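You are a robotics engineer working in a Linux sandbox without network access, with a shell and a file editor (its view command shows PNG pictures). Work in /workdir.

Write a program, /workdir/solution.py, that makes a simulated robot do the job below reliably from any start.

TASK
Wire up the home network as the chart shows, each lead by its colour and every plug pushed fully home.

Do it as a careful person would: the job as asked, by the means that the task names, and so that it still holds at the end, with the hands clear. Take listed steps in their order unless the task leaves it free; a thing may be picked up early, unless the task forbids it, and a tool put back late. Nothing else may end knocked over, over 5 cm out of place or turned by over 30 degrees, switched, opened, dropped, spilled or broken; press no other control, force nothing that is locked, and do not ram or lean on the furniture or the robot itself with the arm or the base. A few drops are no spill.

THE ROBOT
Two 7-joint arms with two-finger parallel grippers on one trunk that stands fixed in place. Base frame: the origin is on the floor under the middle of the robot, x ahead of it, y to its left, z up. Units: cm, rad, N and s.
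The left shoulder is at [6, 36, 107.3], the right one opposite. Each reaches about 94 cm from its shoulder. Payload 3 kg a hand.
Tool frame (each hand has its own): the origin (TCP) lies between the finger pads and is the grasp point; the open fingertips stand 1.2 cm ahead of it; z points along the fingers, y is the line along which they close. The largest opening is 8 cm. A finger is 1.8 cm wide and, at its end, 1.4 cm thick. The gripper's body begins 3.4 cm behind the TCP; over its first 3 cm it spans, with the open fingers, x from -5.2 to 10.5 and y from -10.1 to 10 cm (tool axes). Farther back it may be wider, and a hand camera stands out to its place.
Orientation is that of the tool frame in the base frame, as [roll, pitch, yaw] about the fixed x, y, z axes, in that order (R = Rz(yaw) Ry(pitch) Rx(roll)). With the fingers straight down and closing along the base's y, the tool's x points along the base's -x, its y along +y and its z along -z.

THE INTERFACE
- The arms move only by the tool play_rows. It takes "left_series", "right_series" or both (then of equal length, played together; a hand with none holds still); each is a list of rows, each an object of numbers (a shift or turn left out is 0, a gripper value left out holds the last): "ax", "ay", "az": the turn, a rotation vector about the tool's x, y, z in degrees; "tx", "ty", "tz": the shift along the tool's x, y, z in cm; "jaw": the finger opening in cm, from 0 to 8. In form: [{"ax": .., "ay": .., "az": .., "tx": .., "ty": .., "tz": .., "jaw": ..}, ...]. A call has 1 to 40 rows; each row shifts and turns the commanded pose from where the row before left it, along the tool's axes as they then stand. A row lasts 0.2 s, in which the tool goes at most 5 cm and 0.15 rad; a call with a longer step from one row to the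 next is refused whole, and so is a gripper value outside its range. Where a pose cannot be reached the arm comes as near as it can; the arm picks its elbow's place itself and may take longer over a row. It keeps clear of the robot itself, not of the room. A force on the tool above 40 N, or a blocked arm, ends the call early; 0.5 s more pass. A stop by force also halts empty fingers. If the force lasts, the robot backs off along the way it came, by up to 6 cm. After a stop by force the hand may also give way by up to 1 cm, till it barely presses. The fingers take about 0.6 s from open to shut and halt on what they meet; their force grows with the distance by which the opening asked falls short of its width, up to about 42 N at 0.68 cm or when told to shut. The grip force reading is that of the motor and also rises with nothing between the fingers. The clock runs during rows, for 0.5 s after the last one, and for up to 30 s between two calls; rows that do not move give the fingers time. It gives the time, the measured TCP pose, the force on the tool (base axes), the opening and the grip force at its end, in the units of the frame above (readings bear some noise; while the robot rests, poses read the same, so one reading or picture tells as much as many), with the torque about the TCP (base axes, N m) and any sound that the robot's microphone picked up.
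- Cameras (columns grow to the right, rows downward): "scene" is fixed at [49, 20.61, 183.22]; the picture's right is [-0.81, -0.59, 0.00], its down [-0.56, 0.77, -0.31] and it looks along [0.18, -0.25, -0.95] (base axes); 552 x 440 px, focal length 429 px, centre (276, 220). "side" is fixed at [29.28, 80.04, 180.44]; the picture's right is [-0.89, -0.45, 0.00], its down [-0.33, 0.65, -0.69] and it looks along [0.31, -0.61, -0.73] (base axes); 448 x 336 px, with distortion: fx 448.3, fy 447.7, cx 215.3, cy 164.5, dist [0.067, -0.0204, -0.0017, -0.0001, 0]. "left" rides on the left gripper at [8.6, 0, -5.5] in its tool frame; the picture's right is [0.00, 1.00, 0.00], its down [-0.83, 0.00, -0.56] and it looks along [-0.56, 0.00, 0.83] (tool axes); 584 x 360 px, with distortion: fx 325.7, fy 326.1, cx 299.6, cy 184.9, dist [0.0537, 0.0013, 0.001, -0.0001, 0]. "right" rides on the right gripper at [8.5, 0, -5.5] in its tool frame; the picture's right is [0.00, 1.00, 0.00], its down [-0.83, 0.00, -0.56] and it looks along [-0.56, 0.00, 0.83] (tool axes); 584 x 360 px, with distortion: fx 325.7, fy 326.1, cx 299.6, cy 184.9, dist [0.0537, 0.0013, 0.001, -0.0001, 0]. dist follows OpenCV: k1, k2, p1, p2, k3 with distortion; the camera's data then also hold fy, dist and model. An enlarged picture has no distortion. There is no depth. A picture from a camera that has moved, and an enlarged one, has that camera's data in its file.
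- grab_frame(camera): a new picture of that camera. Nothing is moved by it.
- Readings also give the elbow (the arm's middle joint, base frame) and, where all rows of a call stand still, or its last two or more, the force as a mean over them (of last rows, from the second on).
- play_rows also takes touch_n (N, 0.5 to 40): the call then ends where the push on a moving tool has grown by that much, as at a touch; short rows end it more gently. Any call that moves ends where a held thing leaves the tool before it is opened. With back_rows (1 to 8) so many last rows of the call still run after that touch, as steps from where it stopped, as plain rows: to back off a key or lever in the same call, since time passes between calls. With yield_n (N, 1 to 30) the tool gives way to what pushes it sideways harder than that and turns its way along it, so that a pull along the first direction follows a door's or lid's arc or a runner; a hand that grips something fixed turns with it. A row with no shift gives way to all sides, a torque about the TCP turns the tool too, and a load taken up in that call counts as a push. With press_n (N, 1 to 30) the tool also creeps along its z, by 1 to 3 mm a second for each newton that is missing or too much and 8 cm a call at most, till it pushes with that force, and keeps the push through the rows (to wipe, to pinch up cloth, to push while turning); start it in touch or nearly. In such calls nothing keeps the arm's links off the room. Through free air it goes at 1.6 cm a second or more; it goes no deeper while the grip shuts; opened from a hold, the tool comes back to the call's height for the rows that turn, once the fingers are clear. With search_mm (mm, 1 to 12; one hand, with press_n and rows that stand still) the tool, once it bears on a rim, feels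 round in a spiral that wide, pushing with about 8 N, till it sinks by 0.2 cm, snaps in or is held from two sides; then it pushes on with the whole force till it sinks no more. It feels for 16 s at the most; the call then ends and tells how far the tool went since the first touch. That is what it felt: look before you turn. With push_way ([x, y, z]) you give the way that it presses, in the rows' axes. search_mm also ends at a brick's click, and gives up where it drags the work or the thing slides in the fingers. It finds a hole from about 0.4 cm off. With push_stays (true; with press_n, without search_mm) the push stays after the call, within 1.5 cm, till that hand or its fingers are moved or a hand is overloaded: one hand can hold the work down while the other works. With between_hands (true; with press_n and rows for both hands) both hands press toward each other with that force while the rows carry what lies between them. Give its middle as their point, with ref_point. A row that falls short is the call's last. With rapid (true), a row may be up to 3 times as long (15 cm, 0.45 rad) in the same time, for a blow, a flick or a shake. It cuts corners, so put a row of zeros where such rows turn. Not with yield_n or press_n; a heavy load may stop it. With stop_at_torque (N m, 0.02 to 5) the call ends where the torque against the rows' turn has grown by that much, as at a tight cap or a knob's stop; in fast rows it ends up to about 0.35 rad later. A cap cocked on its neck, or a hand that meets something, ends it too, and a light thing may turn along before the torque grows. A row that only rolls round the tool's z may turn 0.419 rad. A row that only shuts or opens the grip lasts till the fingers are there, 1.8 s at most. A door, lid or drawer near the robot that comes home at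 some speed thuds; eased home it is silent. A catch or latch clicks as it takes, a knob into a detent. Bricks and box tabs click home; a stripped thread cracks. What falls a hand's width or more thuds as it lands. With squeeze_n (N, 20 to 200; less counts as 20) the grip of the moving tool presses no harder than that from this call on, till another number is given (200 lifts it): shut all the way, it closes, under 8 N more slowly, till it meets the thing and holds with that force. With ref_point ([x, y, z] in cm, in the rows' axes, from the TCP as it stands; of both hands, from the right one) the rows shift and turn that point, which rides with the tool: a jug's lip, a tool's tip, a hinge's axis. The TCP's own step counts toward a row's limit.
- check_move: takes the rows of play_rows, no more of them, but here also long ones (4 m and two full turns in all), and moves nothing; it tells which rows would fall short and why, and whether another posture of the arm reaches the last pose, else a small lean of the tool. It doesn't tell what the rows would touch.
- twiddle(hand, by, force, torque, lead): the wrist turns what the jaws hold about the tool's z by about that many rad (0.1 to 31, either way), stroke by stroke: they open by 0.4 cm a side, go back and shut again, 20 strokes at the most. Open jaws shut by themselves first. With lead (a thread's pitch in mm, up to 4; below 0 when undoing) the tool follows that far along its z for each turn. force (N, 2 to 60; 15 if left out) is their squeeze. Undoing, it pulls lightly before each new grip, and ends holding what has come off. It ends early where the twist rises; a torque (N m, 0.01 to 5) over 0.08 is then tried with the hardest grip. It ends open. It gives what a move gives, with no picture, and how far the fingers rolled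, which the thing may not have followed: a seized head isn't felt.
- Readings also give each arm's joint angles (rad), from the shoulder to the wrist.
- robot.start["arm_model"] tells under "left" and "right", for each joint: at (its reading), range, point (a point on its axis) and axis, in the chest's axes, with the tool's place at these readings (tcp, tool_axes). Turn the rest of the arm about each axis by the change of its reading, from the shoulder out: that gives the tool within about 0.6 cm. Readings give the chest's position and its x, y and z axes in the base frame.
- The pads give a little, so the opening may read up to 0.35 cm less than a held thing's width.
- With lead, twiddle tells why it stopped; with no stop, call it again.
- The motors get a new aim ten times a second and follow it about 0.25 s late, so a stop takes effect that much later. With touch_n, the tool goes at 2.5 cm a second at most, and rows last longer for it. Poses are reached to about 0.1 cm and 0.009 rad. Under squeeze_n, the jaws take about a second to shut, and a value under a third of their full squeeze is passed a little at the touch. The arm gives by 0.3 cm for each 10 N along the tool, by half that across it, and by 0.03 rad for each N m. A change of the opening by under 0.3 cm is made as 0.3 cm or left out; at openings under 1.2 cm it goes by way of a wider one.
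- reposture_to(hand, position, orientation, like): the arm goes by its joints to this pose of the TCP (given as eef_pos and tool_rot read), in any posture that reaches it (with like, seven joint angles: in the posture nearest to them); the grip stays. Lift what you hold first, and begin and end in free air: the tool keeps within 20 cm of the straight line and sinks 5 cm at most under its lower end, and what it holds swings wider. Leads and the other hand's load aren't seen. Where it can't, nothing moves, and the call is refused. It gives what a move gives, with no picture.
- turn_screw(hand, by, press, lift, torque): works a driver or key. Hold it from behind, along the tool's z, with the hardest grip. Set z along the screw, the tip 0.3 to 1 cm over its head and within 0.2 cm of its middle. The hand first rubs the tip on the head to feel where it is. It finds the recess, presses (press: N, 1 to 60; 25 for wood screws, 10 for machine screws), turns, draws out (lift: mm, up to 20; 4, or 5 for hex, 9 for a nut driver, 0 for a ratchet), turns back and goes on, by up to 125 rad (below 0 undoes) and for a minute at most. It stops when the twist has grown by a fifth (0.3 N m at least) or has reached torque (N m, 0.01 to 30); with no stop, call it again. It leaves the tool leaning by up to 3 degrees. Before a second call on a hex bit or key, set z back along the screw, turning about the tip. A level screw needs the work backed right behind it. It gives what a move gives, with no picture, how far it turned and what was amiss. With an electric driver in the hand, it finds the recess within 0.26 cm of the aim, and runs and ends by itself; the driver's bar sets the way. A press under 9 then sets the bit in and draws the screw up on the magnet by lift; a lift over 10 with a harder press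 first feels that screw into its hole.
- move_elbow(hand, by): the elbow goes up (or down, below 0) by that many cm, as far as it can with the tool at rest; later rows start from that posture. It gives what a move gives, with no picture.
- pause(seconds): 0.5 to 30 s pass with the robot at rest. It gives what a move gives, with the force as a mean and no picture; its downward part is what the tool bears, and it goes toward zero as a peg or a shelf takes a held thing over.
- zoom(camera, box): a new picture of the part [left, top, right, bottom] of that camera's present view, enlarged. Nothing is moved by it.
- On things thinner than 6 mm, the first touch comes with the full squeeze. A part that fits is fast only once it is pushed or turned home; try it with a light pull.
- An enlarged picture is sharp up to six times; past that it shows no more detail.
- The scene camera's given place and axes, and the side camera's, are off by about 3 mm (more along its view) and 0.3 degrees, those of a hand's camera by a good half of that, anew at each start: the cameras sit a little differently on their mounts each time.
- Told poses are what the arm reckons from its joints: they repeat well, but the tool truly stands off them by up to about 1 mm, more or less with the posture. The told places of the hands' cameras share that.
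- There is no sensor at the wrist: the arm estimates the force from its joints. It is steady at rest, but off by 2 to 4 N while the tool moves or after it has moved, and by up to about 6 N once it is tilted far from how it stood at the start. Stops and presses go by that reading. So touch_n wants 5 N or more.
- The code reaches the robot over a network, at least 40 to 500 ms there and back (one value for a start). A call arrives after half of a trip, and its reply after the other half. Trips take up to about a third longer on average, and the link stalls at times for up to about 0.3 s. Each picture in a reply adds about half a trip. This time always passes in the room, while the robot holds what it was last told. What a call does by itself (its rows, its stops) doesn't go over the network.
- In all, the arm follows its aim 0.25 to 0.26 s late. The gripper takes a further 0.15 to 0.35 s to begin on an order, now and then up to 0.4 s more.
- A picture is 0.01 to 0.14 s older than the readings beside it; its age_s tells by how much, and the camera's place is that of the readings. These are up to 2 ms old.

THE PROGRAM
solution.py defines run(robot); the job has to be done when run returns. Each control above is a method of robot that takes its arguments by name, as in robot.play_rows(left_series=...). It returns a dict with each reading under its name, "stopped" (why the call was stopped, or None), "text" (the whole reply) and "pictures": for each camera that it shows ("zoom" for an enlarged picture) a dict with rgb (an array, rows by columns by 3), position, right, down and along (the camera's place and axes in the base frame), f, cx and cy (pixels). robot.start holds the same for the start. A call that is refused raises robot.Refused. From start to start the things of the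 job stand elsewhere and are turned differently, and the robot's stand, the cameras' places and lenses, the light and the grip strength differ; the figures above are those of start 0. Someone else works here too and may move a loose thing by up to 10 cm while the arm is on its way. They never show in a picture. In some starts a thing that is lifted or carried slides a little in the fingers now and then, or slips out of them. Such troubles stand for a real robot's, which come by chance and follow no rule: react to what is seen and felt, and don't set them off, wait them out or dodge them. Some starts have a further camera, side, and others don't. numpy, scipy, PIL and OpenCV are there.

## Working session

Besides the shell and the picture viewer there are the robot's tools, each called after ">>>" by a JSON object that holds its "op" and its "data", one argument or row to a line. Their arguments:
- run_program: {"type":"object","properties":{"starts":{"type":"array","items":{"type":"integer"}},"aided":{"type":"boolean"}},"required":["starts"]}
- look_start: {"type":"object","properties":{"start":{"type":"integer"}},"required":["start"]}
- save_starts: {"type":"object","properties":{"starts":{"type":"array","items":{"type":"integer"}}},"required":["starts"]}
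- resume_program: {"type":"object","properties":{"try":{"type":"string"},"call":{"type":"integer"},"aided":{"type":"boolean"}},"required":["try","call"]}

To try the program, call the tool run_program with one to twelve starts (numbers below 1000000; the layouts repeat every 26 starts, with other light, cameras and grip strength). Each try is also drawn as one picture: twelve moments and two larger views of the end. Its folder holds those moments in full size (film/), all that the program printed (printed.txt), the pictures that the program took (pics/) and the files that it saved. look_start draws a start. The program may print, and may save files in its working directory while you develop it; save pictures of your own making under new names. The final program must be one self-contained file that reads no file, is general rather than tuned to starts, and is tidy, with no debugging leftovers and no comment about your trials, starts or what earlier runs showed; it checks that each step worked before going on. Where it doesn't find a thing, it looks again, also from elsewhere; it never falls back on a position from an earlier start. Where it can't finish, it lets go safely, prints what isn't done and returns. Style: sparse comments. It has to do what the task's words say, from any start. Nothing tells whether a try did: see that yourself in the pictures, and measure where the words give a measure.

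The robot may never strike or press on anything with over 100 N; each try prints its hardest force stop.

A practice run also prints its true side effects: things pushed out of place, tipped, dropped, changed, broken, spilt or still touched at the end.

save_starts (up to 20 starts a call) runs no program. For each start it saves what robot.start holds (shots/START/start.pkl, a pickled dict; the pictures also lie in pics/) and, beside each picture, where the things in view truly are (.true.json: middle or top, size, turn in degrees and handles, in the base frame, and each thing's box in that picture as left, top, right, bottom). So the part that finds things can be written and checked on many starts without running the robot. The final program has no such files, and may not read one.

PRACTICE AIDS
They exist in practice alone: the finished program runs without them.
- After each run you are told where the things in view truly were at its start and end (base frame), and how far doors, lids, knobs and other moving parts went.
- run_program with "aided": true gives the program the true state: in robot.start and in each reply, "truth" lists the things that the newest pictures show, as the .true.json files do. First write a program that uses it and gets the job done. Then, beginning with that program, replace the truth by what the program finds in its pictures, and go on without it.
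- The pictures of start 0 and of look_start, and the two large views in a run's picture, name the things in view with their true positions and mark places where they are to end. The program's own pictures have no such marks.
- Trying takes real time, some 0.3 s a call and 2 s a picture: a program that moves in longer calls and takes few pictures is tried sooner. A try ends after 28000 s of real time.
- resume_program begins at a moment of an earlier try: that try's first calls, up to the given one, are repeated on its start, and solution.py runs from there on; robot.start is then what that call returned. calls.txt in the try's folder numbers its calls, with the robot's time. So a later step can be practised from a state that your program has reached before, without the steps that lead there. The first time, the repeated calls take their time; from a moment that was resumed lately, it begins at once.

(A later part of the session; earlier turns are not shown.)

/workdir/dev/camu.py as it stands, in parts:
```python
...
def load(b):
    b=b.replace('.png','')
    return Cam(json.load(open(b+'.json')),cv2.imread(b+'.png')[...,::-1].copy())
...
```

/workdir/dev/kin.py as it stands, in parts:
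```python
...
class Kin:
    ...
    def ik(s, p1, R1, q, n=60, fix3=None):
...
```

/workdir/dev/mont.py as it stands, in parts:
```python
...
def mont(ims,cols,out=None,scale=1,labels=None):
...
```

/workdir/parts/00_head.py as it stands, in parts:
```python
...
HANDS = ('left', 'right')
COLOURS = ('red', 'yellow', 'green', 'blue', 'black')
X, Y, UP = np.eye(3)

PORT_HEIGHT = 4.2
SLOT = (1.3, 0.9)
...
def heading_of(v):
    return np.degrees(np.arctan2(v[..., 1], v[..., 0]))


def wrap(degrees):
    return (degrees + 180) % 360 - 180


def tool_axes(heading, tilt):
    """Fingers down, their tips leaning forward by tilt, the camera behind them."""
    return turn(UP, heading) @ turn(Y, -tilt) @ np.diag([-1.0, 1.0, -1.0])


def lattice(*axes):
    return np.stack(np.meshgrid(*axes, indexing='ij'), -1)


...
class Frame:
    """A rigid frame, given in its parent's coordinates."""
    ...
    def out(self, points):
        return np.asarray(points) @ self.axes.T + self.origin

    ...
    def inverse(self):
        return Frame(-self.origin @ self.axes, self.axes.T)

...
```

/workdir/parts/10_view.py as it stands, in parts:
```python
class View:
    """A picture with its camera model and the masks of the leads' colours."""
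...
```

```bash
cd /workdir; cat dev/lib.py dev/base.py dev/kin.py dev/t2.py dev/mont.py; cat solution.py
```

```text
import glob, json, os, sys, pickle
sys.path.insert(0, '/workdir/dev')
from mont import mont
exec(''.join(open(f).read() for f in sorted(glob.glob('/workdir/parts/*.py'))))
np.set_printoptions(precision=2, suppress=True, linewidth=200)
def pic(f):
    d = json.load(open(f[:-4]+'.json')); d['rgb'] = cv2.imread(f)[..., ::-1].copy(); return d
PAL = dict(red=(0,0,255), yellow=(0,220,255), green=(0,200,0), blue=(255,80,0), black=(0,0,0))
def maskim(v):
    o = np.full(v.rgb.shape, 255, np.uint8); o[v.plain] = 215
    for c, m in v.masks.items(): o[m] = PAL[c]
    o[v.blind] = (255,150,255)
    return o
def truth_of(s):
    T={}
    for f in glob.glob(f'/workdir/shots/{s}/pics/*.true.json'):
        for t in json.load(open(f))['things']:
            if 'plug' in t['name']: T[tuple(t['centre'])]=t
    return list(T.values())
def mapim(leads, plugs, devices, edge, k=10):
    im=np.full((50*k,140*k,3),235,np.uint8)
    P=lambda p:(int((35-p[1])*k),int((14-p[0])*k))
    for lo,hi in devices: cv2.rectangle(im,P(lo),P(hi),(150,150,150),-1)
    cv2.line(im,P((edge,35)),P((edge,-105)),(120,120,120),1)
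    for c,(pts,r) in leads.items():
        for p,q in zip(pts,r): cv2.circle(im,P(p),max(1,int(q*k)),PAL[c],-1 if p[2]<1.2 else 1)
    for p in plugs:
        cv2.arrowedLine(im,P(p.middle),P(p.point(3)),(255,0,255),1,tipLength=.2)
    return im
import numpy as np, cv2, time, pickle
from scipy.spatial.transform import Rotation as Rot

def pose(r, h):
    return np.array(r[h+'_eef_pos'], float), Rot.from_euler('xyz', r[h+'_tool_rot']).as_matrix()

def tool(yaw, tilt, flip=False):
    R = Rot.from_euler('z', yaw, degrees=True).as_matrix() @ Rot.from_euler('y', -tilt, degrees=True).as_matrix() @ np.diag([-1., 1, -1])
    return R @ np.diag([-1., -1, 1]) if flip else R

def rows_to(p0, R0, p1, R1, step=4.0, turn=0.14, jaw=None):
    rv = Rot.from_matrix(R0.T @ R1).as_rotvec()
    n = max(1, int(np.ceil(max(np.linalg.norm(p1-p0)/step, np.linalg.norm(rv)/turn))))
    out = []
    for i in range(n):
        R = R0 @ Rot.from_rotvec(rv*i/n).as_matrix()
        t = R.T @ (p1-p0)/n
        a = np.degrees(rv/n)
        row = dict(tx=t[0], ty=t[1], tz=t[2], ax=a[0], ay=a[1], az=a[2])
        if jaw is not None: row['jaw'] = jaw
        out.append({k: float(v) for k, v in row.items()})
    return out


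class Bot:
    def __init__(s, robot):
        s.r = robot; s.last = robot.start; s.cmd = {h: pose(s.last, h) for h in ('left', 'right')}
    def pose(s, h): return pose(s.last, h)
    def play(s, h, rows, **kw):
        t=time.time()
        L = s.last = s.r.play_rows(**{h+'_series': rows[:40]}, **kw)
        short = 'out of reach' in L['text']
        if L['stopped'] or short: s.cmd[h] = s.pose(h)
        p, R = s.pose(h)
        print(h[0], len(rows), 't=%.1f'%L['time_s'], 'r%.1f'%(time.time()-t), L[h+'_eef_pos'], 'e', (p-s.cmd[h][0]).round(2), 'F', L[h+'_contact_force'], 'w', L[h+'_width'], 'q', np.round(L[h+'_joint angles'],2)[2:], (L['stopped'] or '')[25:70], 'SHORT'*short, L.get('heard', ''), flush=True)
        return L
    def go(s, h, p, R, step=4.0, turn=0.14, jaw=None, **kw):
        p0, R0 = s.cmd[h]; s.cmd[h] = (np.array(p, float), R)
        return s.play(h, rows_to(p0, R0, np.array(p, float), R, step, turn, jaw), **kw)

def plugs(robot, col, cam='scene'):
    T = robot.grab_frame(camera=cam)['truth']
    P = [t for t in T if t['name'] == col+' plug']
    print('   ', col, [(t['centre'], round((t['yaw']+270)%360-180), t['tilt'], t['foot_top_z']) for t in P])
    return P

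def dirv(a): return np.array([np.cos(np.radians(a)), np.sin(np.radians(a)), 0])
import numpy as np
from scipy.spatial.transform import Rotation as Rot
def rodr(a, q):
    K = np.array([[0, -a[2], a[1]], [a[2], 0, -a[0]], [-a[1], a[0], 0]])
    return np.eye(3) + np.sin(q)*K + (1-np.cos(q))*K@K
class Kin:
    def __init__(s, start, h):
        m = start['arm_model'][h]; C = np.array(start['chest axes']).T; c = np.array(start['chest position'])
        s.q0 = np.array(m['at']); s.lim = np.array(m['range'])
        s.P = np.array(m['point'])@C.T + c; s.A = np.array(m['axis'])@C.T; s.A /= np.linalg.norm(s.A, axis=1)[:, None]
        s.t = C@m['tcp'] + c; s.R = Rot.from_matrix(C@np.array(m['tool_axes']).T).as_matrix()
    def fk(s, q):
        R = np.eye(3); t = np.zeros(3); P = []; A = []
        for p, a, d in zip(s.P, s.A, q - s.q0):
            P.append(R@p+t); A.append(R@a)
            Ri = rodr(a, d); t = t + R@(p-Ri@p); R = R@Ri
        return R@s.t+t, R@s.R, np.array(P), np.array(A)
    def jac(s, q):
        p, R, P, A = s.fk(q)
        return p, R, np.vstack([np.cross(A, p-P).T/30, A.T])
    def ik(s, p1, R1, q, n=60, fix3=None):
        q = np.array(q, float)
        if fix3 is not None: q[2] = fix3
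        for i in range(n):
            p, R, J = s.jac(q)
            e = np.r_[(p1-p)/30, Rot.from_matrix(R1@R.T).as_rotvec()]
            if np.linalg.norm(e) < 1e-4: break
            if fix3 is not None: J[:, 2] = 0
            d = J.T@np.linalg.solve(J@J.T+1e-3*np.eye(6), e)
            q = np.clip(q + d*min(1, .3/np.abs(d).max()), s.lim[:, 0], s.lim[:, 1])
        return q, np.linalg.norm(e)
from lib import *
import time
ims=[]
KIND=dict(red='power',black='power',yellow='lan',green='lan',blue='lan')
for s in (0,1,2,7,11,15,17,21,22,23,24,25):
    F=sorted(f for f in glob.glob(f'../data/006_start{s}/*.png'))
    V={os.path.basename(f):View(pic(f),Frame()) for f in F}
    z=table_height([V['000_left.png'],V['000_right.png'],V['000_scene.png']])
    H=[v for k,v in V.items() if 'left' in k or 'right' in k]
    P=find_ports(H[:6],z); W=row_frame(P); ports=W.into(P); dev=device_boxes(ports)
    for v in H: v.pose=W.inverse()@v.pose
    U=H[:2]+H[6:]
    edge=table_edge(U,ports)
    t=time.time()
    for v in U:
        v.blind[272:,:185]=1; v.blind[272:,415:]=1; v.blind[:3]=1
        for b in dev: v.murky|=v.cover(corners(*b),3)
    L={};PL=[]
    for c in COLOURS:
        L[c]=trace_lead(U,c,dev); PL+=loose_plugs(U,c,SHAPES[KIND[c]],*L[c],[])
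    o=[]
    for p in PL:
        m=W.out(p.point((p.shape.nose-p.shape.body-BOOT)/2)); T=min([t for t in truth_of(s) if t['name'].startswith(p.colour)],key=lambda t:np.linalg.norm(m-t['centre']))
        o.append('%s %.1f,%.1f,%.1f,%d,%d m%.2f'%(p.colour[:3],*(m-T['centre']),wrap(p.heading-T['yaw']-90),p.pitch,p.misfit))
    print(s,W.origin,'%.2f edge %.1f'%(heading_of(W.axes[:,0]),edge),'t%.1f'%(time.time()-t),len(PL),' | '.join(o))
    ims.append(mapim(L,PL,dev,edge,6))
mont(ims,2,'../v/a.png')
import sys,cv2,numpy as np
def mont(ims,cols,out=None,scale=1,labels=None):
    ims=[cv2.imread(i) if isinstance(i,str) else i for i in ims]
    ims=[cv2.cvtColor(i,cv2.COLOR_GRAY2BGR) if i.ndim==2 else i for i in ims]
    if scale!=1: ims=[cv2.resize(i,None,fx=scale,fy=scale,interpolation=cv2.INTER_AREA if scale<1 else cv2.INTER_CUBIC) for i in ims]
    h=max(i.shape[0] for i in ims);w=max(i.shape[1] for i in ims)
    rows=(len(ims)+cols-1)//cols
    M=np.zeros((rows*h,cols*w,3),np.uint8)
    for k,i in enumerate(ims):
        r,c=divmod(k,cols);M[r*h:r*h+i.shape[0],c*w:c*w+i.shape[1]]=i
        if labels: cv2.putText(M,str(labels[k]),(c*w+3,r*h+16),0,0.55,(0,255,255),2)
    if out: cv2.imwrite(out,M)
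    return M
if __name__=='__main__':
    mont(sys.argv[4:],int(sys.argv[2]),sys.argv[1],float(sys.argv[3]),[a.split('/')[-1][:-4] for a in sys.argv[4:]])
import numpy as np, cv2, time, pickle
from scipy.spatial.transform import Rotation as Rot

def pose(r, h):
    return np.array(r[h+'_eef_pos'], float), Rot.from_euler('xyz', r[h+'_tool_rot']).as_matrix()

def tool(yaw, tilt, flip=False):
    R = Rot.from_euler('z', yaw, degrees=True).as_matrix() @ Rot.from_euler('y', -tilt, degrees=True).as_matrix() @ np.diag([-1., 1, -1])
    return R @ np.diag([-1., -1, 1]) if flip else R

def rows_to(p0, R0, p1, R1, step=4.0, turn=0.14, jaw=None):
    rv = Rot.from_matrix(R0.T @ R1).as_rotvec()
    n = max(1, int(np.ceil(max(np.linalg.norm(p1-p0)/step, np.linalg.norm(rv)/turn))))
    out = []
    for i in range(n):
        R = R0 @ Rot.from_rotvec(rv*i/n).as_matrix()
        t = R.T @ (p1-p0)/n
        a = np.degrees(rv/n)
        row = dict(tx=t[0], ty=t[1], tz=t[2], ax=a[0], ay=a[1], az=a[2])
        if jaw is not None: row['jaw'] = jaw
        out.append({k: float(v) for k, v in row.items()})
    return out


class Bot:
    def __init__(s, robot):
        s.r = robot; s.last = robot.start; s.cmd = {h: pose(s.last, h) for h in ('left', 'right')}
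    def pose(s, h): return pose(s.last, h)
    def play(s, h, rows, **kw):
        t=time.time()
        L = s.last = s.r.play_rows(**{h+'_series': rows[:40]}, **kw)
        short = 'out of reach' in L['text']
        if L['stopped'] or short: s.cmd[h] = s.pose(h)
        p, R = s.pose(h)
        print(h[0], len(rows), 't=%.1f'%L['time_s'], 'r%.1f'%(time.time()-t), L[h+'_eef_pos'], 'e', (p-s.cmd[h][0]).round(2), 'F', L[h+'_contact_force'], 'w', L[h+'_width'], 'q', np.round(L[h+'_joint angles'],2)[2:], (L['stopped'] or '')[25:70], 'SHORT'*short, L.get('heard', ''), flush=True)
        return L
    def go(s, h, p, R, step=4.0, turn=0.14, jaw=None, **kw):
        p0, R0 = s.cmd[h]; s.cmd[h] = (np.array(p, float), R)
        return s.play(h, rows_to(p0, R0, np.array(p, float), R, step, turn, jaw), **kw)

def plugs(robot, col, cam='scene'):
    T = robot.grab_frame(camera=cam)['truth']
    P = [t for t in T if t['name'] == col+' plug']
    print('   ', col, [(t['centre'], round((t['yaw']+270)%360-180), t['tilt'], t['foot_top_z']) for t in P])
    return P

def dirv(a): return np.array([np.cos(np.radians(a)), np.sin(np.radians(a)), 0])

def run(robot):
    b = Bot(robot)
    def both(pl, Rl, pr, Rr):
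        rl = rows_to(*b.cmd['left'], np.array(pl, float), Rl); rr = rows_to(*b.cmd['right'], np.array(pr, float), Rr)
        n = max(len(rl), len(rr)); rl += [{}]*(n-len(rl)); rr += [{}]*(n-len(rr))
        b.cmd = dict(left=(np.array(pl, float), Rl), right=(np.array(pr, float), Rr))
        L = robot.play_rows(left_series=rl, right_series=rr); print(L['left_eef_pos'], L['right_eef_pos'], L['stopped'])
        robot.grab_frame(camera='left'); robot.grab_frame(camera='right')
    both([60, 24, 96], tool(0, 5), [60, -36, 96], tool(0, 5))
    both([60, 8, 88], tool(0, 20), [60, -22, 88], tool(0, 20))
    both([74, 24, 102], tool(0, -15), [74, -36, 102], tool(0, -15))
```

View /workdir/start0/pics/000_scene.png

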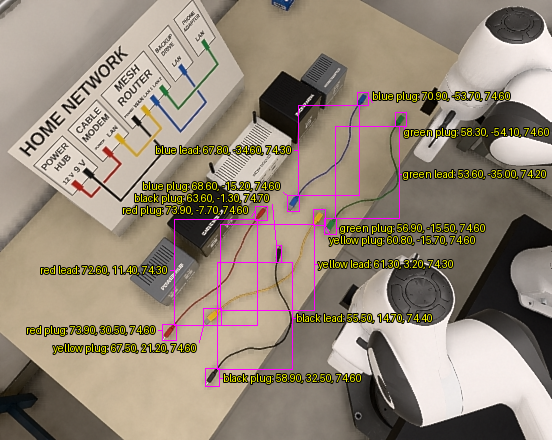

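```bash
cd /workdir; ls shots/0/pics; python3 - <<'E'
import sys; sys.path.insert(0,'dev')
from mont import mont
import cv2
mont([cv2.imread(f'shots/{s}/pics/000_scene.png') for s in (0,1,2,7)],2,'v/a.png',1.4)
mont([cv2.imread(f'data/006_start7/{f}') for f in sorted(__import__('os').listdir('data/006_start7')) if f.endswith('png') and ('left' in f or 'right' in f)],2,'v/b.png',1)
E
cat shots/0/pics/000_scene.true.json | head -c 3000
```

```text
000_left.json
000_left.png
000_left.true.json
000_right.json
000_right.png
000_right.true.json
000_scene.json
000_scene.png
000_scene.true.json
000_side.json
000_side.png
000_side.true.json
{"time_s": 0.0, "things": [{"name": "red lead", "centre": [72.6, 11.4, 74.3], "corners": [[73.9, 28.4, 74.6], [73.9, -5.6, 74.6], [73.9, -5.6, 74.6], [73.9, 28.4, 74.6]], "top_z": 74.6, "box": [174, 219, 257, 325]}, {"name": "red plug", "centre": [73.9, 30.5, 74.6], "size": [1.2, 1.2, 4.6], "yaw": 0.0, "tilt": 90, "foot_top_z": [74.0, 75.2], "box": [162, 324, 176, 340]}, {"name": "red plug", "centre": [73.9, -7.7, 74.6], "size": [1.2, 1.2, 4.6], "yaw": 180.0, "tilt": 90, "foot_top_z": [74.0, 75.2], "box": [255, 206, 267, 220]}, {"name": "black lead", "centre": [55.5, 14.7, 74.4], "corners": [[58.9, 30.3, 74.6], [62.6, 0.6, 74.8], [62.6, 0.6, 74.8], [58.9, 30.3, 74.6]], "top_z": 74.8, "box": [217, 262, 292, 369]}, {"name": "black plug", "centre": [58.9, 32.5, 74.6], "size": [1.2, 1.2, 4.6], "yaw": 1.0, "tilt": 90, "foot_top_z": [74.0, 75.2], "box": [205, 368, 219, 386]}, {"name": "black plug", "centre": [63.6, -1.3, 74.7], "size": [1.2, 1.2, 4.6], "yaw": -154.0, "tilt": 87, "foot_top_z": [74.0, 75.4], "box": [276, 245, 281, 262]}, {"name": "yellow lead", "centre": [61.3, 3.2, 74.3], "corners": [[60.7, -13.4, 74.6], [60.7, -13.4, 74.6], [67.1,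 19.0, 74.6], [67.1, 19.0, 74.6]], "top_z": 74.6, "box": [220, 224, 314, 310]}, {"name": "yellow plug", "centre": [67.5, 21.2, 74.6], "size": [1.5, 1.2, 5.0], "yaw": -11.0, "tilt": 90, "foot_top_z": [74.0, 75.2], "box": [203, 308, 221, 325]}, {"name": "yellow plug", "centre": [60.8, -15.7, 74.6], "size": [1.5, 1.2, 5.0], "yaw": -178.0, "tilt": 90, "foot_top_z": [74.0, 75.2], "box": [313, 209, 325, 225]}, {"name": "blue lead", "centre": [67.8, -34.6, 74.3], "corners": [[68.8, -17.5, 74.6], [70.7, -51.4, 74.6], [70.7, -51.4, 74.6], [68.8, -17.5, 74.6]], "top_z": 74.6, "box": [298, 105, 359, 195]}, {"name": "blue plug", "centre": [68.6, -15.2, 74.6], "size": [1.5, 1.2, 5.0], "yaw": 3.0, "tilt": 90, "foot_top_z": [74.0, 75.2], "box": [287, 195, 299, 211]}, {"name": "blue plug", "centre": [70.9, -53.7, 74.6], "size": [1.5, 1.2, 5.0], "yaw": -177.0, "tilt": 90, "foot_top_z": [74.0, 75.2], "box": [357, 92, 368, 105]}, {"name": "green lead", "centre": [53.6, -35.0, 74.2], "corners": [[57.0, -17.8, 74.6], [58.2, -51.8, 74.6], [58.2, -51.8, 74.6], [57.0, -17.8, 74.6]], "top_z": 74.6, "box": [335, 126, 399, 218]}, {"name": "green plug", "centre": [56.9, -15.5, 74.6], "size": [1.5, 1.2, 5.0], "yaw": 2.0, "tilt": 90, "foot_top_z": [74.0, 75.2], "box": [324, 218, 336, 234]}, {"name": "green plug", "centre": [58.3, -54.1, 74.6], "size": [1.5, 1.2, 5.0], "yaw": -178.0, "tilt": 90, "foot_top_z": [74.0, 75.2], "box": [395, 112, 406, 126]}]}
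```

View /workdir/v/a.png

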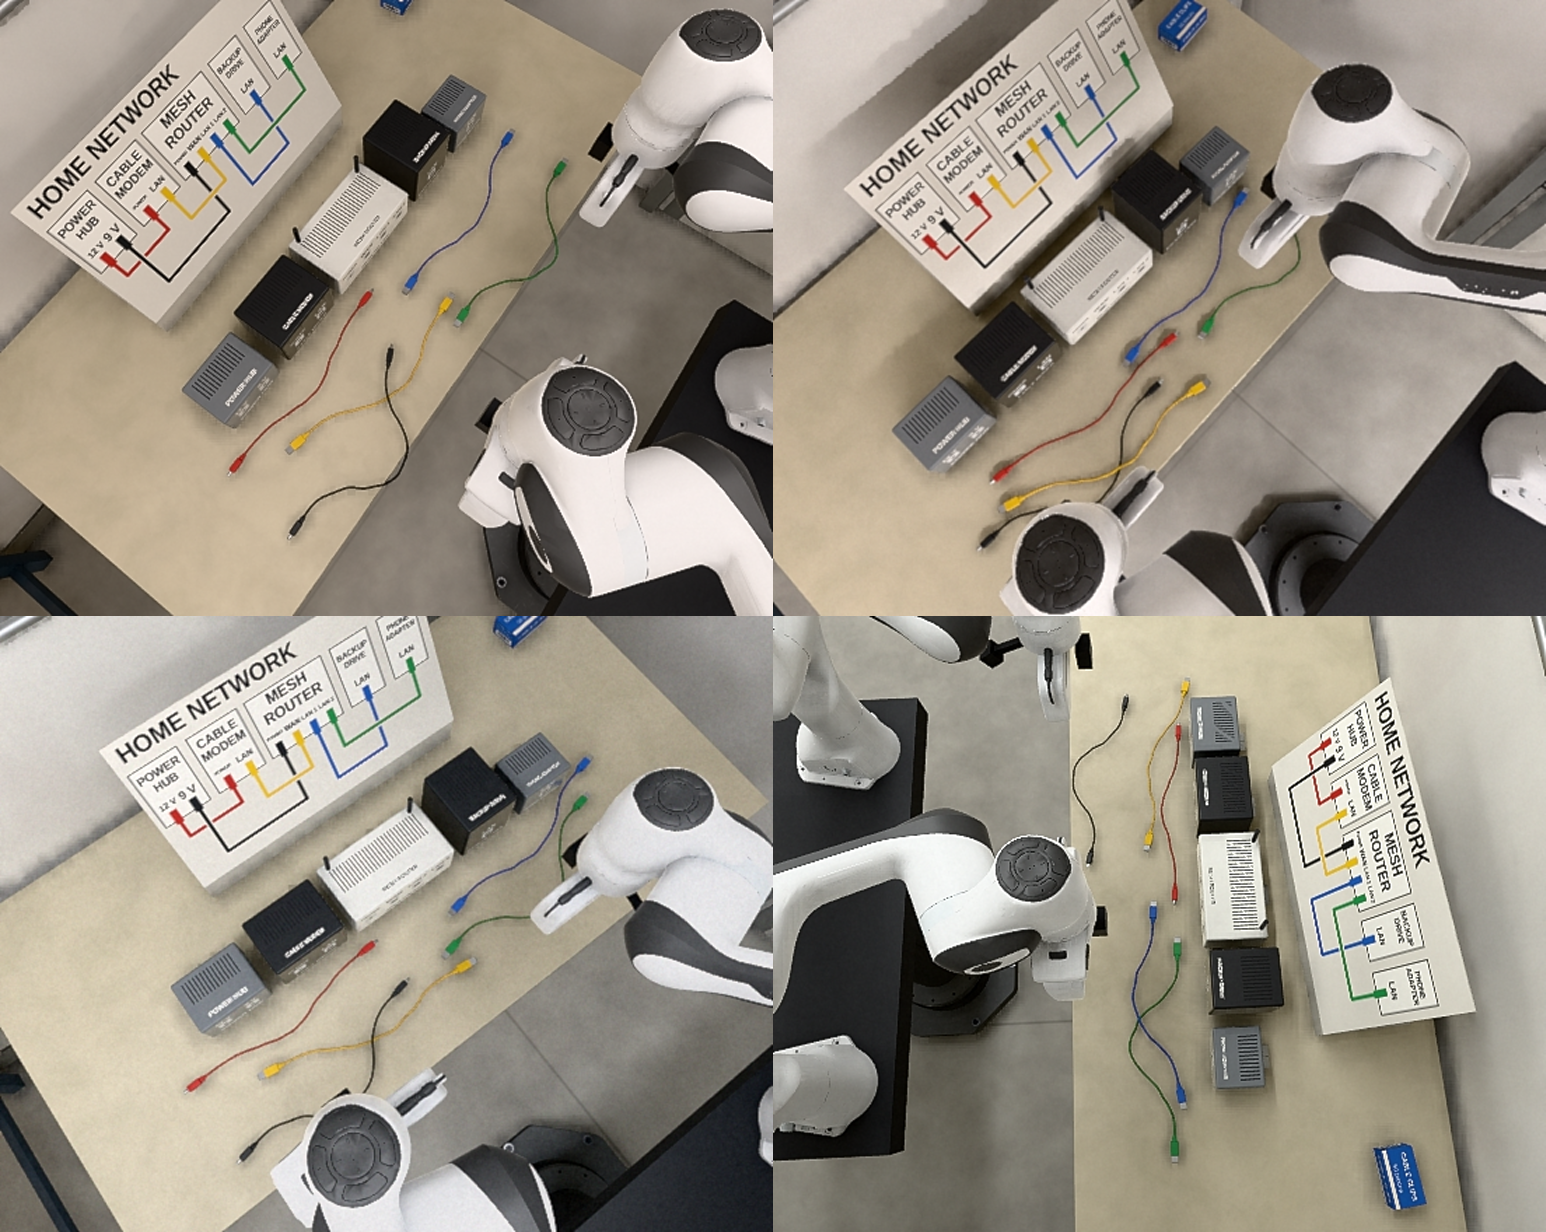

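View /workdir/v/b.png

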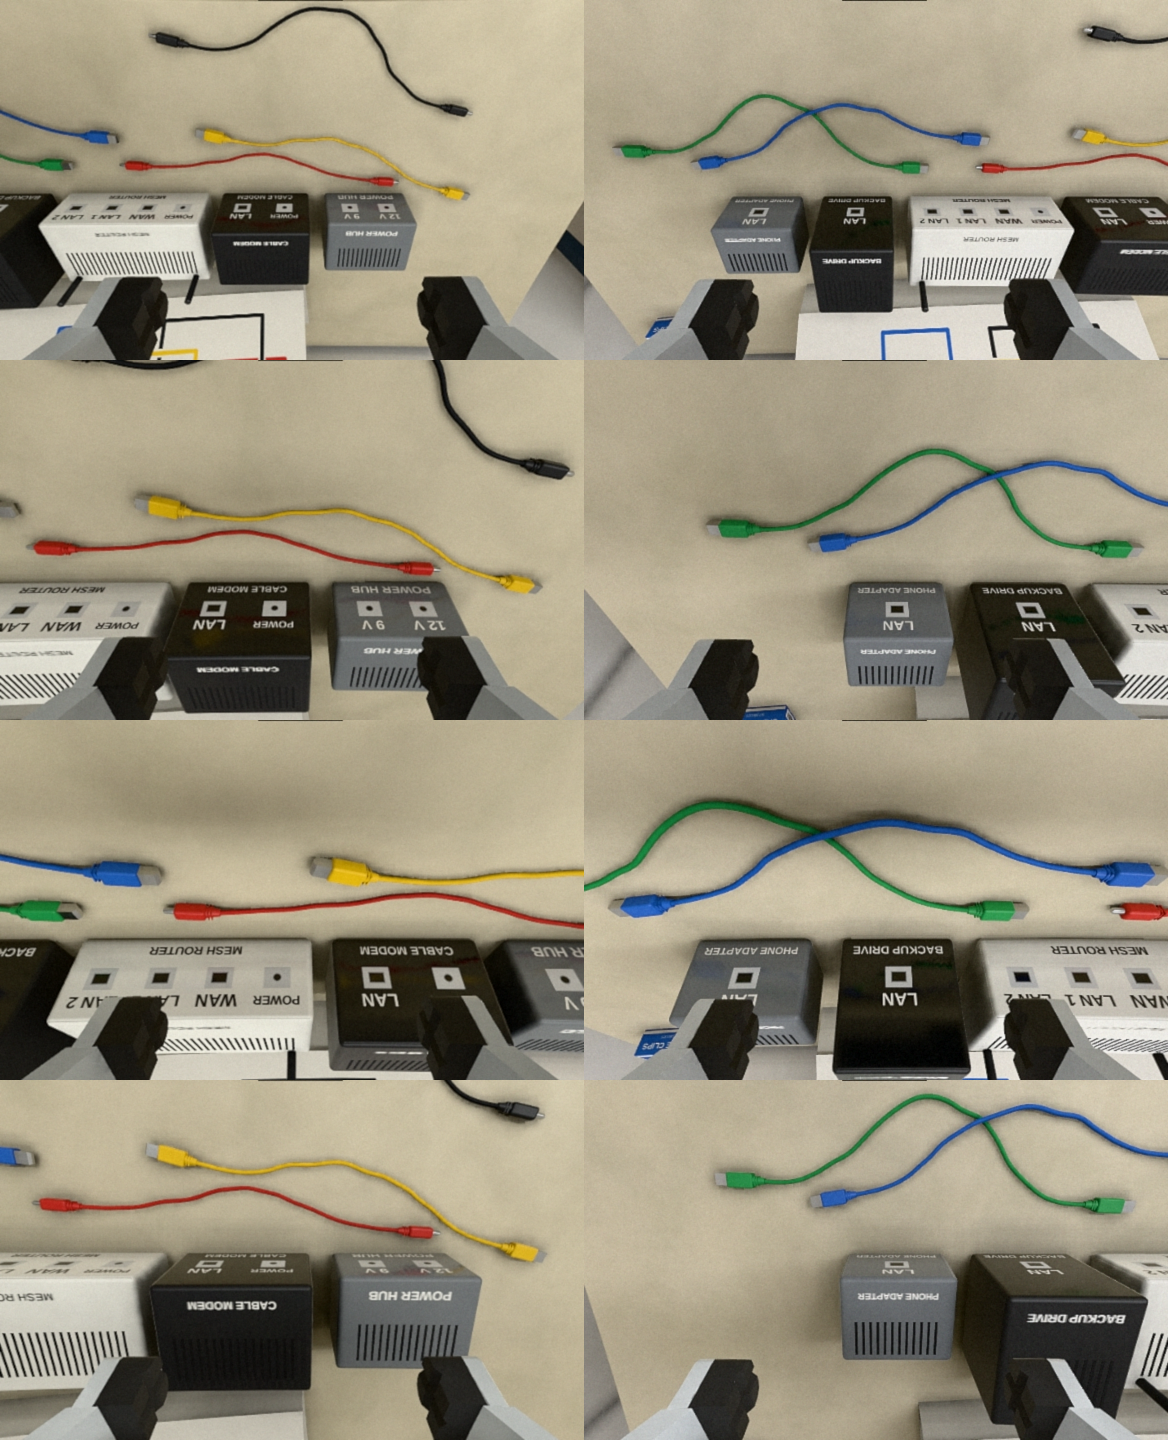

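```bash
cd /workdir/dev; cat > t3.py <<'E'
from lib import *
from kin import Kin
st=pickle.load(open('../shots/0/start.pkl','rb'))
K=Kin(st,'left'); print(K.lim.T); print(K.P); print(K.t)
for s in range(0,26,3):
    S=pickle.load(open(f'../shots/{s}/start.pkl','rb')); print(s,S['chest position'],np.round(heading_of(np.array(S['chest axes'][0])),2),Kin(S,'left').P[1],Kin(S,'right').P[1],S['left_eef_pos'],S['right_eef_pos'])
sh=K.P[1]
for x,z in ((76,79),(64,75.5),(55,75.5)):
  for h,t in ((0,15),(0,30),(90,15),(-90,15),(-90,30),(90,30),(110,15),(-140,10)):
    o=[]
    for y in (50,30,10,0,-5,-10,-15,-20,-25,-30):
        R=tool_axes(h,t); p=np.array([x,y,z]); w=p-21*R[:,2]-sh; pan=heading_of(w)
        q,e=K.ik(p,R,[np.radians(pan),.6,0,1.8,0,.5,np.radians(h-pan)*SG] if (SG:=1) else 0,fix3=0,n=100)
        q2,e2=K.ik(p,R,[np.radians(pan),.6,0,1.8,0,.5,-np.radians(h-pan)],fix3=0,n=100)
        if e2<e: q,e=q2,e2
        o.append('%d:%.0f%s'%(y,np.linalg.norm(w),'' if e<2e-3 else 'X'))
        if y in(30,0): o.append(str(np.round(q[[0,3,4,5,6]],1)))
    print(x,h,t,' '.join(o))
E
python3 t3.py
```

```text
[[-2.86 -1.73 -2.86  0.1  -2.86 -0.58 -3.65]
 [ 2.86  1.73  2.86  3.04  2.86  3.12  2.08]]
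[[  6.    36.   107.29]
 [  6.    36.   107.29]
 [ -1.82  40.93 137.51]
 [  4.19  35.79 139.9 ]
 [ 33.74  11.6  130.69]
 [ 33.74  11.6  130.69]
 [ 40.61   6.1  120.  ]]
[ 40.61   6.09 110.  ]
0 [0.01, 0.0, 107.29] 0.02 [  6.    36.   107.29] [  6.02 -36.   107.29] [40.6, 6.08, 110.02] [47.95, -32.99, 108.92]
3 [-0.01, 0.0, 107.28] 0.02 [  5.98  36.   107.28] [  6.   -36.   107.28] [61.91, 32.25, 104.52] [53.96, -15.65, 109.46]
6 [0.01, -0.01, 107.3] 0.0 [  6.01  35.99 107.3 ] [  6.01 -36.01 107.3 ] [68.29, 14.71, 113.89] [54.01, -23.91, 106.21]
9 [0.0, -0.01, 107.29] 0.0 [  6.    35.99 107.29] [  6.   -36.01 107.29] [64.06, 21.23, 112.33] [55.83, -23.65, 110.21]
12 [-0.0, -0.02, 107.29] 0.02 [  5.99  35.98 107.29] [  6.01 -36.02 107.29] [62.79, 27.01, 108.76] [51.82, -21.17, 110.01]
15 [0.01, -0.01, 107.3] 0.02 [  6.    35.99 107.3 ] [  6.02 -36.01 107.3 ] [66.96, 19.62, 111.39] [44.59, -32.17, 105.03]
18 [-0.01, 0.0, 107.31] 0.02 [  5.98  36.   107.31] [  6.   -36.   107.31] [65.53, 18.18, 111.16] [47.83, -21.45, 108.93]
21 [0.01, -0.0, 107.31] 0.0 [  6.01  36.   107.31] [  6.01 -36.   107.31] [45.91, 31.72, 106.12] [51.71, -17.7, 110.45]
24 [0.01, -0.01, 107.29] 0.0 [  6.01  35.99 107.29] [  6.01 -36.01 107.29] [56.53, 18.68, 109.49] [53.71, -25.43, 103.78]
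76 0 15 50:67 30:65 [ 0.1  1.8 -0.1  0.3  0.1] 10:70 0:74 [ 0.5  1.3 -0.2  0.6  0.6] -5:77 -10:80 -15:83X -20:86X -25:89X -30:93X
76 0 30 50:62 30:61 [-0.   1.8 -0.9 -0.   0.9] 10:66 0:70 [ 0.5  1.4 -0.7  0.3  1.1] -5:73 -10:76 -15:79 -20:82X -25:86X -30:89X
76 90 15 50:71 30:71 [ 0.1  1.5 -0.3  0.8  1.9] 10:77X 0:82X [ 0.5  0.3 -0.2  1.5  2.1] -5:84X -10:87X -15:90X -20:93X -25:97X -30:100X
76 -90 15 50:73 30:70 [ 0.   1.5  0.4  0.8 -1.8] 10:73 0:77 [ 0.4  1.1  0.3  0.9 -1.3] -5:79 -10:81X -15:84X -20:87X -25:90X -30:93X
76 -90 30 50:75 30:71 [-0.   1.5  0.7  0.9 -2.1] 10:72 0:75 [ 0.4  1.2  0.7  0.8 -1.6] -5:77 -10:79 -15:82X -20:84X -25:87X -30:90X
76 90 30 50:71 30:73X [ 0.2  1.4 -0.6  1.   2.1] 10:80X 0:85X [ 0.6  0.5 -0.4  1.5  2.1] -5:87X -10:91X -15:94X -20:97X -25:101X -30:104X
76 110 15 50:73 30:73X [ 0.1  1.4 -0.3  1.   2.1] 10:79X 0:83X [ 0.5  0.3 -0.2  1.6 -3.6] -5:86X -10:89X -15:92X -20:95X -25:98X -30:101X
76 -140 10 50:75 30:73 [ 0.1  1.4  0.1  1.  -2.5] 10:77 0:81 [ 0.4  0.6  0.2  1.3 -2.1] -5:83X -10:85X -15:88X -20:91X -25:94X -30:97X
64 0 15 50:56 30:54 [ 0.1  2.2 -0.3  0.   0.4] 10:60 0:65 [ 0.5  1.8 -0.4  0.3  0.9] -5:68 -10:71 -15:74 -20:78 -25:81X -30:85X
64 0 30 50:51 30:50 [ 0.2  2.3  0.2 -0.4 -0.1] 10:56 0:61 [ 0.5  1.8 -1.3  0.3  1.7] -5:64 -10:68 -15:71 -20:75 -25:79X -30:82X
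64 90 15 50:60 30:60X [ 0.1  2.  -0.5  0.6  2.1] 10:67X 0:72X [ 0.6  1.4 -0.3  0.9  2.1] -5:75X -10:78X -15:82X -20:85X -25:89X -30:93X
64 -90 15 50:62 30:59 [ 0.1  2.   0.6  0.5 -2. ] 10:63 0:67 [ 0.5  1.7  0.5  0.5 -1.4] -5:69 -10:72 -15:75 -20:78 -25:81X -30:85X
64 -90 30 50:64 30:60 [ 0.   2.   0.9  0.7 -2.3] 10:62 0:65 [ 0.5  1.7  1.   0.5 -1.9] -5:67 -10:69 -15:72 -20:75 -25:78 -30:81X
64 90 30 50:60X 30:62X [ 0.2  1.9 -0.8  0.8  2.1] 10:70X 0:76X [ 0.7  1.2 -0.4  1.2  2.1] -5:79X -10:82X -15:86X -20:89X -25:93X -30:97X
64 110 15 50:62X 30:62X [ 0.1  1.9 -0.4  0.7 -3.6] 10:68X 0:74X [ 0.6  1.4 -0.2  1.  -3.6] -5:76 -10:80 -15:83X -20:86X -25:90X -30:94X
64 -140 10 50:64 30:62 [ 0.1  2.   0.2  0.6 -2.5] 10:66 0:70 [ 0.5  1.6  0.2  0.8 -2.1] -5:73 -10:76 -15:79 -20:82X -25:85X -30:89X
55 0 15 50:47 30:45 [ 0.2  2.5  0.4 -0.1 -0.2] 10:52 0:58 [ 0.6  2.  -0.7  0.2  1.2] -5:61 -10:64 -15:68 -20:72 -25:76 -30:80
55 0 30 50:43 30:41 [ 0.2  2.6  0.2 -0.6  0. ] 10:48 0:54 [ 0.9  1.7  2.  -0.4 -1.3] -5:58 -10:62X -15:65X -20:69X -25:73X -30:78X
55 90 15 50:51 30:52X [ 0.1  2.3 -0.6  0.4  2.1] 10:59X 0:65X [ 0.7  1.8 -0.3  0.8  2.1] -5:68X -10:72X -15:76X -20:79X -25:83X -30:87X
55 -90 15 50:54 30:50 [ 0.1  2.3  0.8  0.4 -2.2] 10:54 0:59 [ 0.6  2.   0.6  0.4 -1.5] -5:62 -10:65 -15:68 -20:71 -25:75 -30:79
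55 -90 30 50:56 30:51 [ 0.   2.3  1.1  0.6 -2.5] 10:53 0:57 [ 0.6  2.   1.3  0.4 -2.1] -5:59 -10:62 -15:65 -20:68 -25:72 -30:75
55 90 30 50:51X 30:53X [ 0.2  2.2 -0.9  0.7  2.1] 10:63X 0:69X [ 0.7  1.6 -0.4  1.1  2.1] -5:72X -10:76X -15:80X -20:84X -25:88X -30:92X
55 110 15 50:53X 30:53X [ 0.1  2.3 -0.5  0.5 -3.6] 10:61 0:66 [ 0.7  1.8 -0.2  0.8 -3.6] -5:70 -10:73 -15:77 -20:80 -25:84X -30:88X
55 -140 10 50:55 30:53 [ 0.1  2.3  0.3  0.5 -2.6] 10:58 0:63 [ 0.6  1.9  0.3  0.6 -2.1] -5:66 -10:69 -15:72 -20:75 -25:79 -30:83X
```

```bash
cd /workdir; python3 - <<'E'
import re
s=open('parts/00_head.py').read()
old=s[s.index('def tool_axes'):s.index('def lattice')]
new='''def hand_axes(poses):
    """Tool axes of poses (x, y, z, heading, tilt, roll): fingers down, leaning forward by tilt, the camera behind."""
    return Rotation.from_euler('ZYX', np.asarray(poses)[..., 3:] * (1, -1, 1), degrees=True).as_matrix() @ DOWN


def hand_frame(pose):
    return Frame(pose[:3], hand_axes(pose))


def hand_pose(frame, near_heading):
    heading, pitch, roll = Rotation.from_matrix(frame.axes @ DOWN).as_euler('ZYX', degrees=True)
    return np.r_[frame.origin, near_heading + wrap(heading - near_heading), -pitch, roll]


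def changed(pose, **values):
    return np.array([values.get(name, old) for name, old in zip(('x', 'y', 'z', 'heading', 'tilt', 'roll'), pose)], float)


'''
s=s.replace(old,new).replace("X, Y, UP = np.eye(3)\n","X, Y, UP = np.eye(3)\nDOWN = np.diag([-1.0, 1.0, -1.0])\n")
open('parts/00_head.py','w').write(s)
E
cat > parts/40_rig.py <<'E'


def rows_along(start, path, step, swing=7.5):
    """Rows that lead the tool from pose to pose, in steps of at most step cm and swing degrees."""
    rows = []
    for a, b in zip([start] + list(path), path):
        count = int(np.ceil(max(np.linalg.norm((b - a)[:3]) / step, np.linalg.norm((b - a)[3:]) / swing, 1)))
        frames = [hand_frame(pose) for pose in np.linspace(a, b, count + 1)]
        for old, new in zip(frames, frames[1:]):
            change = old.inverse() @ new
            values = np.r_[change.origin, Rotation.from_matrix(change.axes).as_rotvec(degrees=True)]
            rows.append(dict(zip(('tx', 'ty', 'tz', 'ax', 'ay', 'az'), values.tolist())))
        rows.append({})
    return rows


class Rig:
    """Both arms and their cameras, with poses in the world frame."""

    def __init__(self, robot):
        self.robot = robot
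        self.world = Frame()
        self.reading = robot.start
        self.headings = dict.fromkeys(HANDS, 0.0)
        self.eye_shifts = {hand: np.zeros(3) for hand in HANDS}
        chest = Frame(robot.start['chest position'], np.transpose(robot.start['chest axes']))
        self.shoulders = {hand: chest.out(robot.start['arm_model'][hand]['point'][1]) for hand in HANDS}

    def frame(self, hand):
        axes = Rotation.from_euler('xyz', self.reading[hand + '_tool_rot']).as_matrix()
        return self.world.inverse() @ Frame(self.reading[hand + '_eef_pos'], axes)

    def pose(self, hand):
        return hand_pose(self.frame(hand), self.headings[hand])

    def width(self, hand):
        return self.reading[hand + '_width']

    def play(self, series, **options):
        self.reading = self.robot.play_rows(**{hand + '_series': rows for hand, rows in series.items()}, **options)
        return not self.reading['stopped'] and 'out of reach' not in self.reading['text']

    def move(self, paths, step=4.0, jaws=None, **options):
        """Leads each hand through its poses and tells whether all went through."""
        series = {hand: rows_along(self.pose(hand), path, step) for hand, path in paths.items()}
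        for hand, jaw in (jaws or {}).items():
            series[hand][0]['jaw'] = float(jaw)
        count = max(map(len, series.values()))
        series = {hand: rows + [{}] * (count - len(rows)) for hand, rows in series.items()}
        for part in np.array_split(np.arange(count), -(-count // 20)):
            done = self.play({hand: [rows[i] for i in part] for hand, rows in series.items()}, **options)
            self.headings = {hand: self.pose(hand)[3] for hand in HANDS}
            if not done:
                return False
        return True

    def set_jaw(self, hand, opening):
        self.play({hand: [{'jaw': float(opening)}]})

    def passable(self, hand, path):
        rows = [row for row in rows_along(self.pose(hand), path, 30, 30) if row]
        return 'every row is in reach' in self.robot.check_move(**{hand + '_series': rows})['text']

    def look(self, hand):
        view = View(self.robot.grab_frame(camera=hand)['pictures'][hand], self.world)
        view.hand = hand
        view.pose = view.pose @ Frame(self.eye_shifts[hand])
        return view
E
cat > dev/build.py <<'E'
import glob, sys
parts = sorted(glob.glob('/workdir/parts/*.py'))
src = ''.join(open(f).read() for f in parts)
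for extra in sys.argv[1:]:
    src += '\n\n' + open(extra).read()
open('/workdir/solution.py', 'w').write(src)
compile(src, 'solution.py', 'exec')
print(len(src.splitlines()), 'lines')
E
cat > dev/x1.py <<'E'
def run(robot):
    import time
    np.set_printoptions(precision=2, suppress=True, linewidth=200)
    rig = Rig(robot)
    rig.world = Frame((78, 0, 74))
    P = lambda *a: np.array(a + (0,), float)
    def show(tag, goal):
        print(tag, 't%.0f' % rig.reading['time_s'], (rig.pose('left') - goal), np.array(rig.reading['left_joint angles']), rig.reading['stopped'] or '', 'SHORT' * ('out of reach' in rig.reading['text']), flush=True)
    def go(tag, *path):
        t = time.time(); ok = rig.passable('left', path); t = time.time() - t
        rig.move({'left': path}); show('%s %s %.1f' % (tag, ok, t), path[-1])
    home = P(-18, 32, 28, 0, -15)
    rig.move({'left': [home], 'right': [P(-28, -48, 30, 0, 0)]}); show('home', home)
    seed = int(abs(robot.start['left_eef_pos'][0]) * 100)
    rng = np.random.default_rng(seed)
    for k in range(6):
        heading = rng.choice([90, -90, 45, 100]); tilt = rng.choice([10, 15, 22, 30])
        x = rng.uniform(-24, -12); y = rng.uniform(20, 50) if heading > 0 else rng.uniform(-15, 15)
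        py = rng.uniform(0, 40)
        print('--', heading, tilt, round(x), round(y), round(py))
        go('hover', P(x, y, 14, heading, 0), P(x, y, 9, heading, tilt))
        go('grasp', P(x, y, 3.5, heading, tilt))
        go('port ', P(x, y, 10, heading, 0), P(-12, py, 10, 0, 0), P(-7, py, 10, 0, tilt), P(-6, py, 5, 0, tilt))
        go('home ', P(-8, py, 14, 0, 0), home)
E
python3 dev/build.py dev/x1.py
```

```text
656 lines
```

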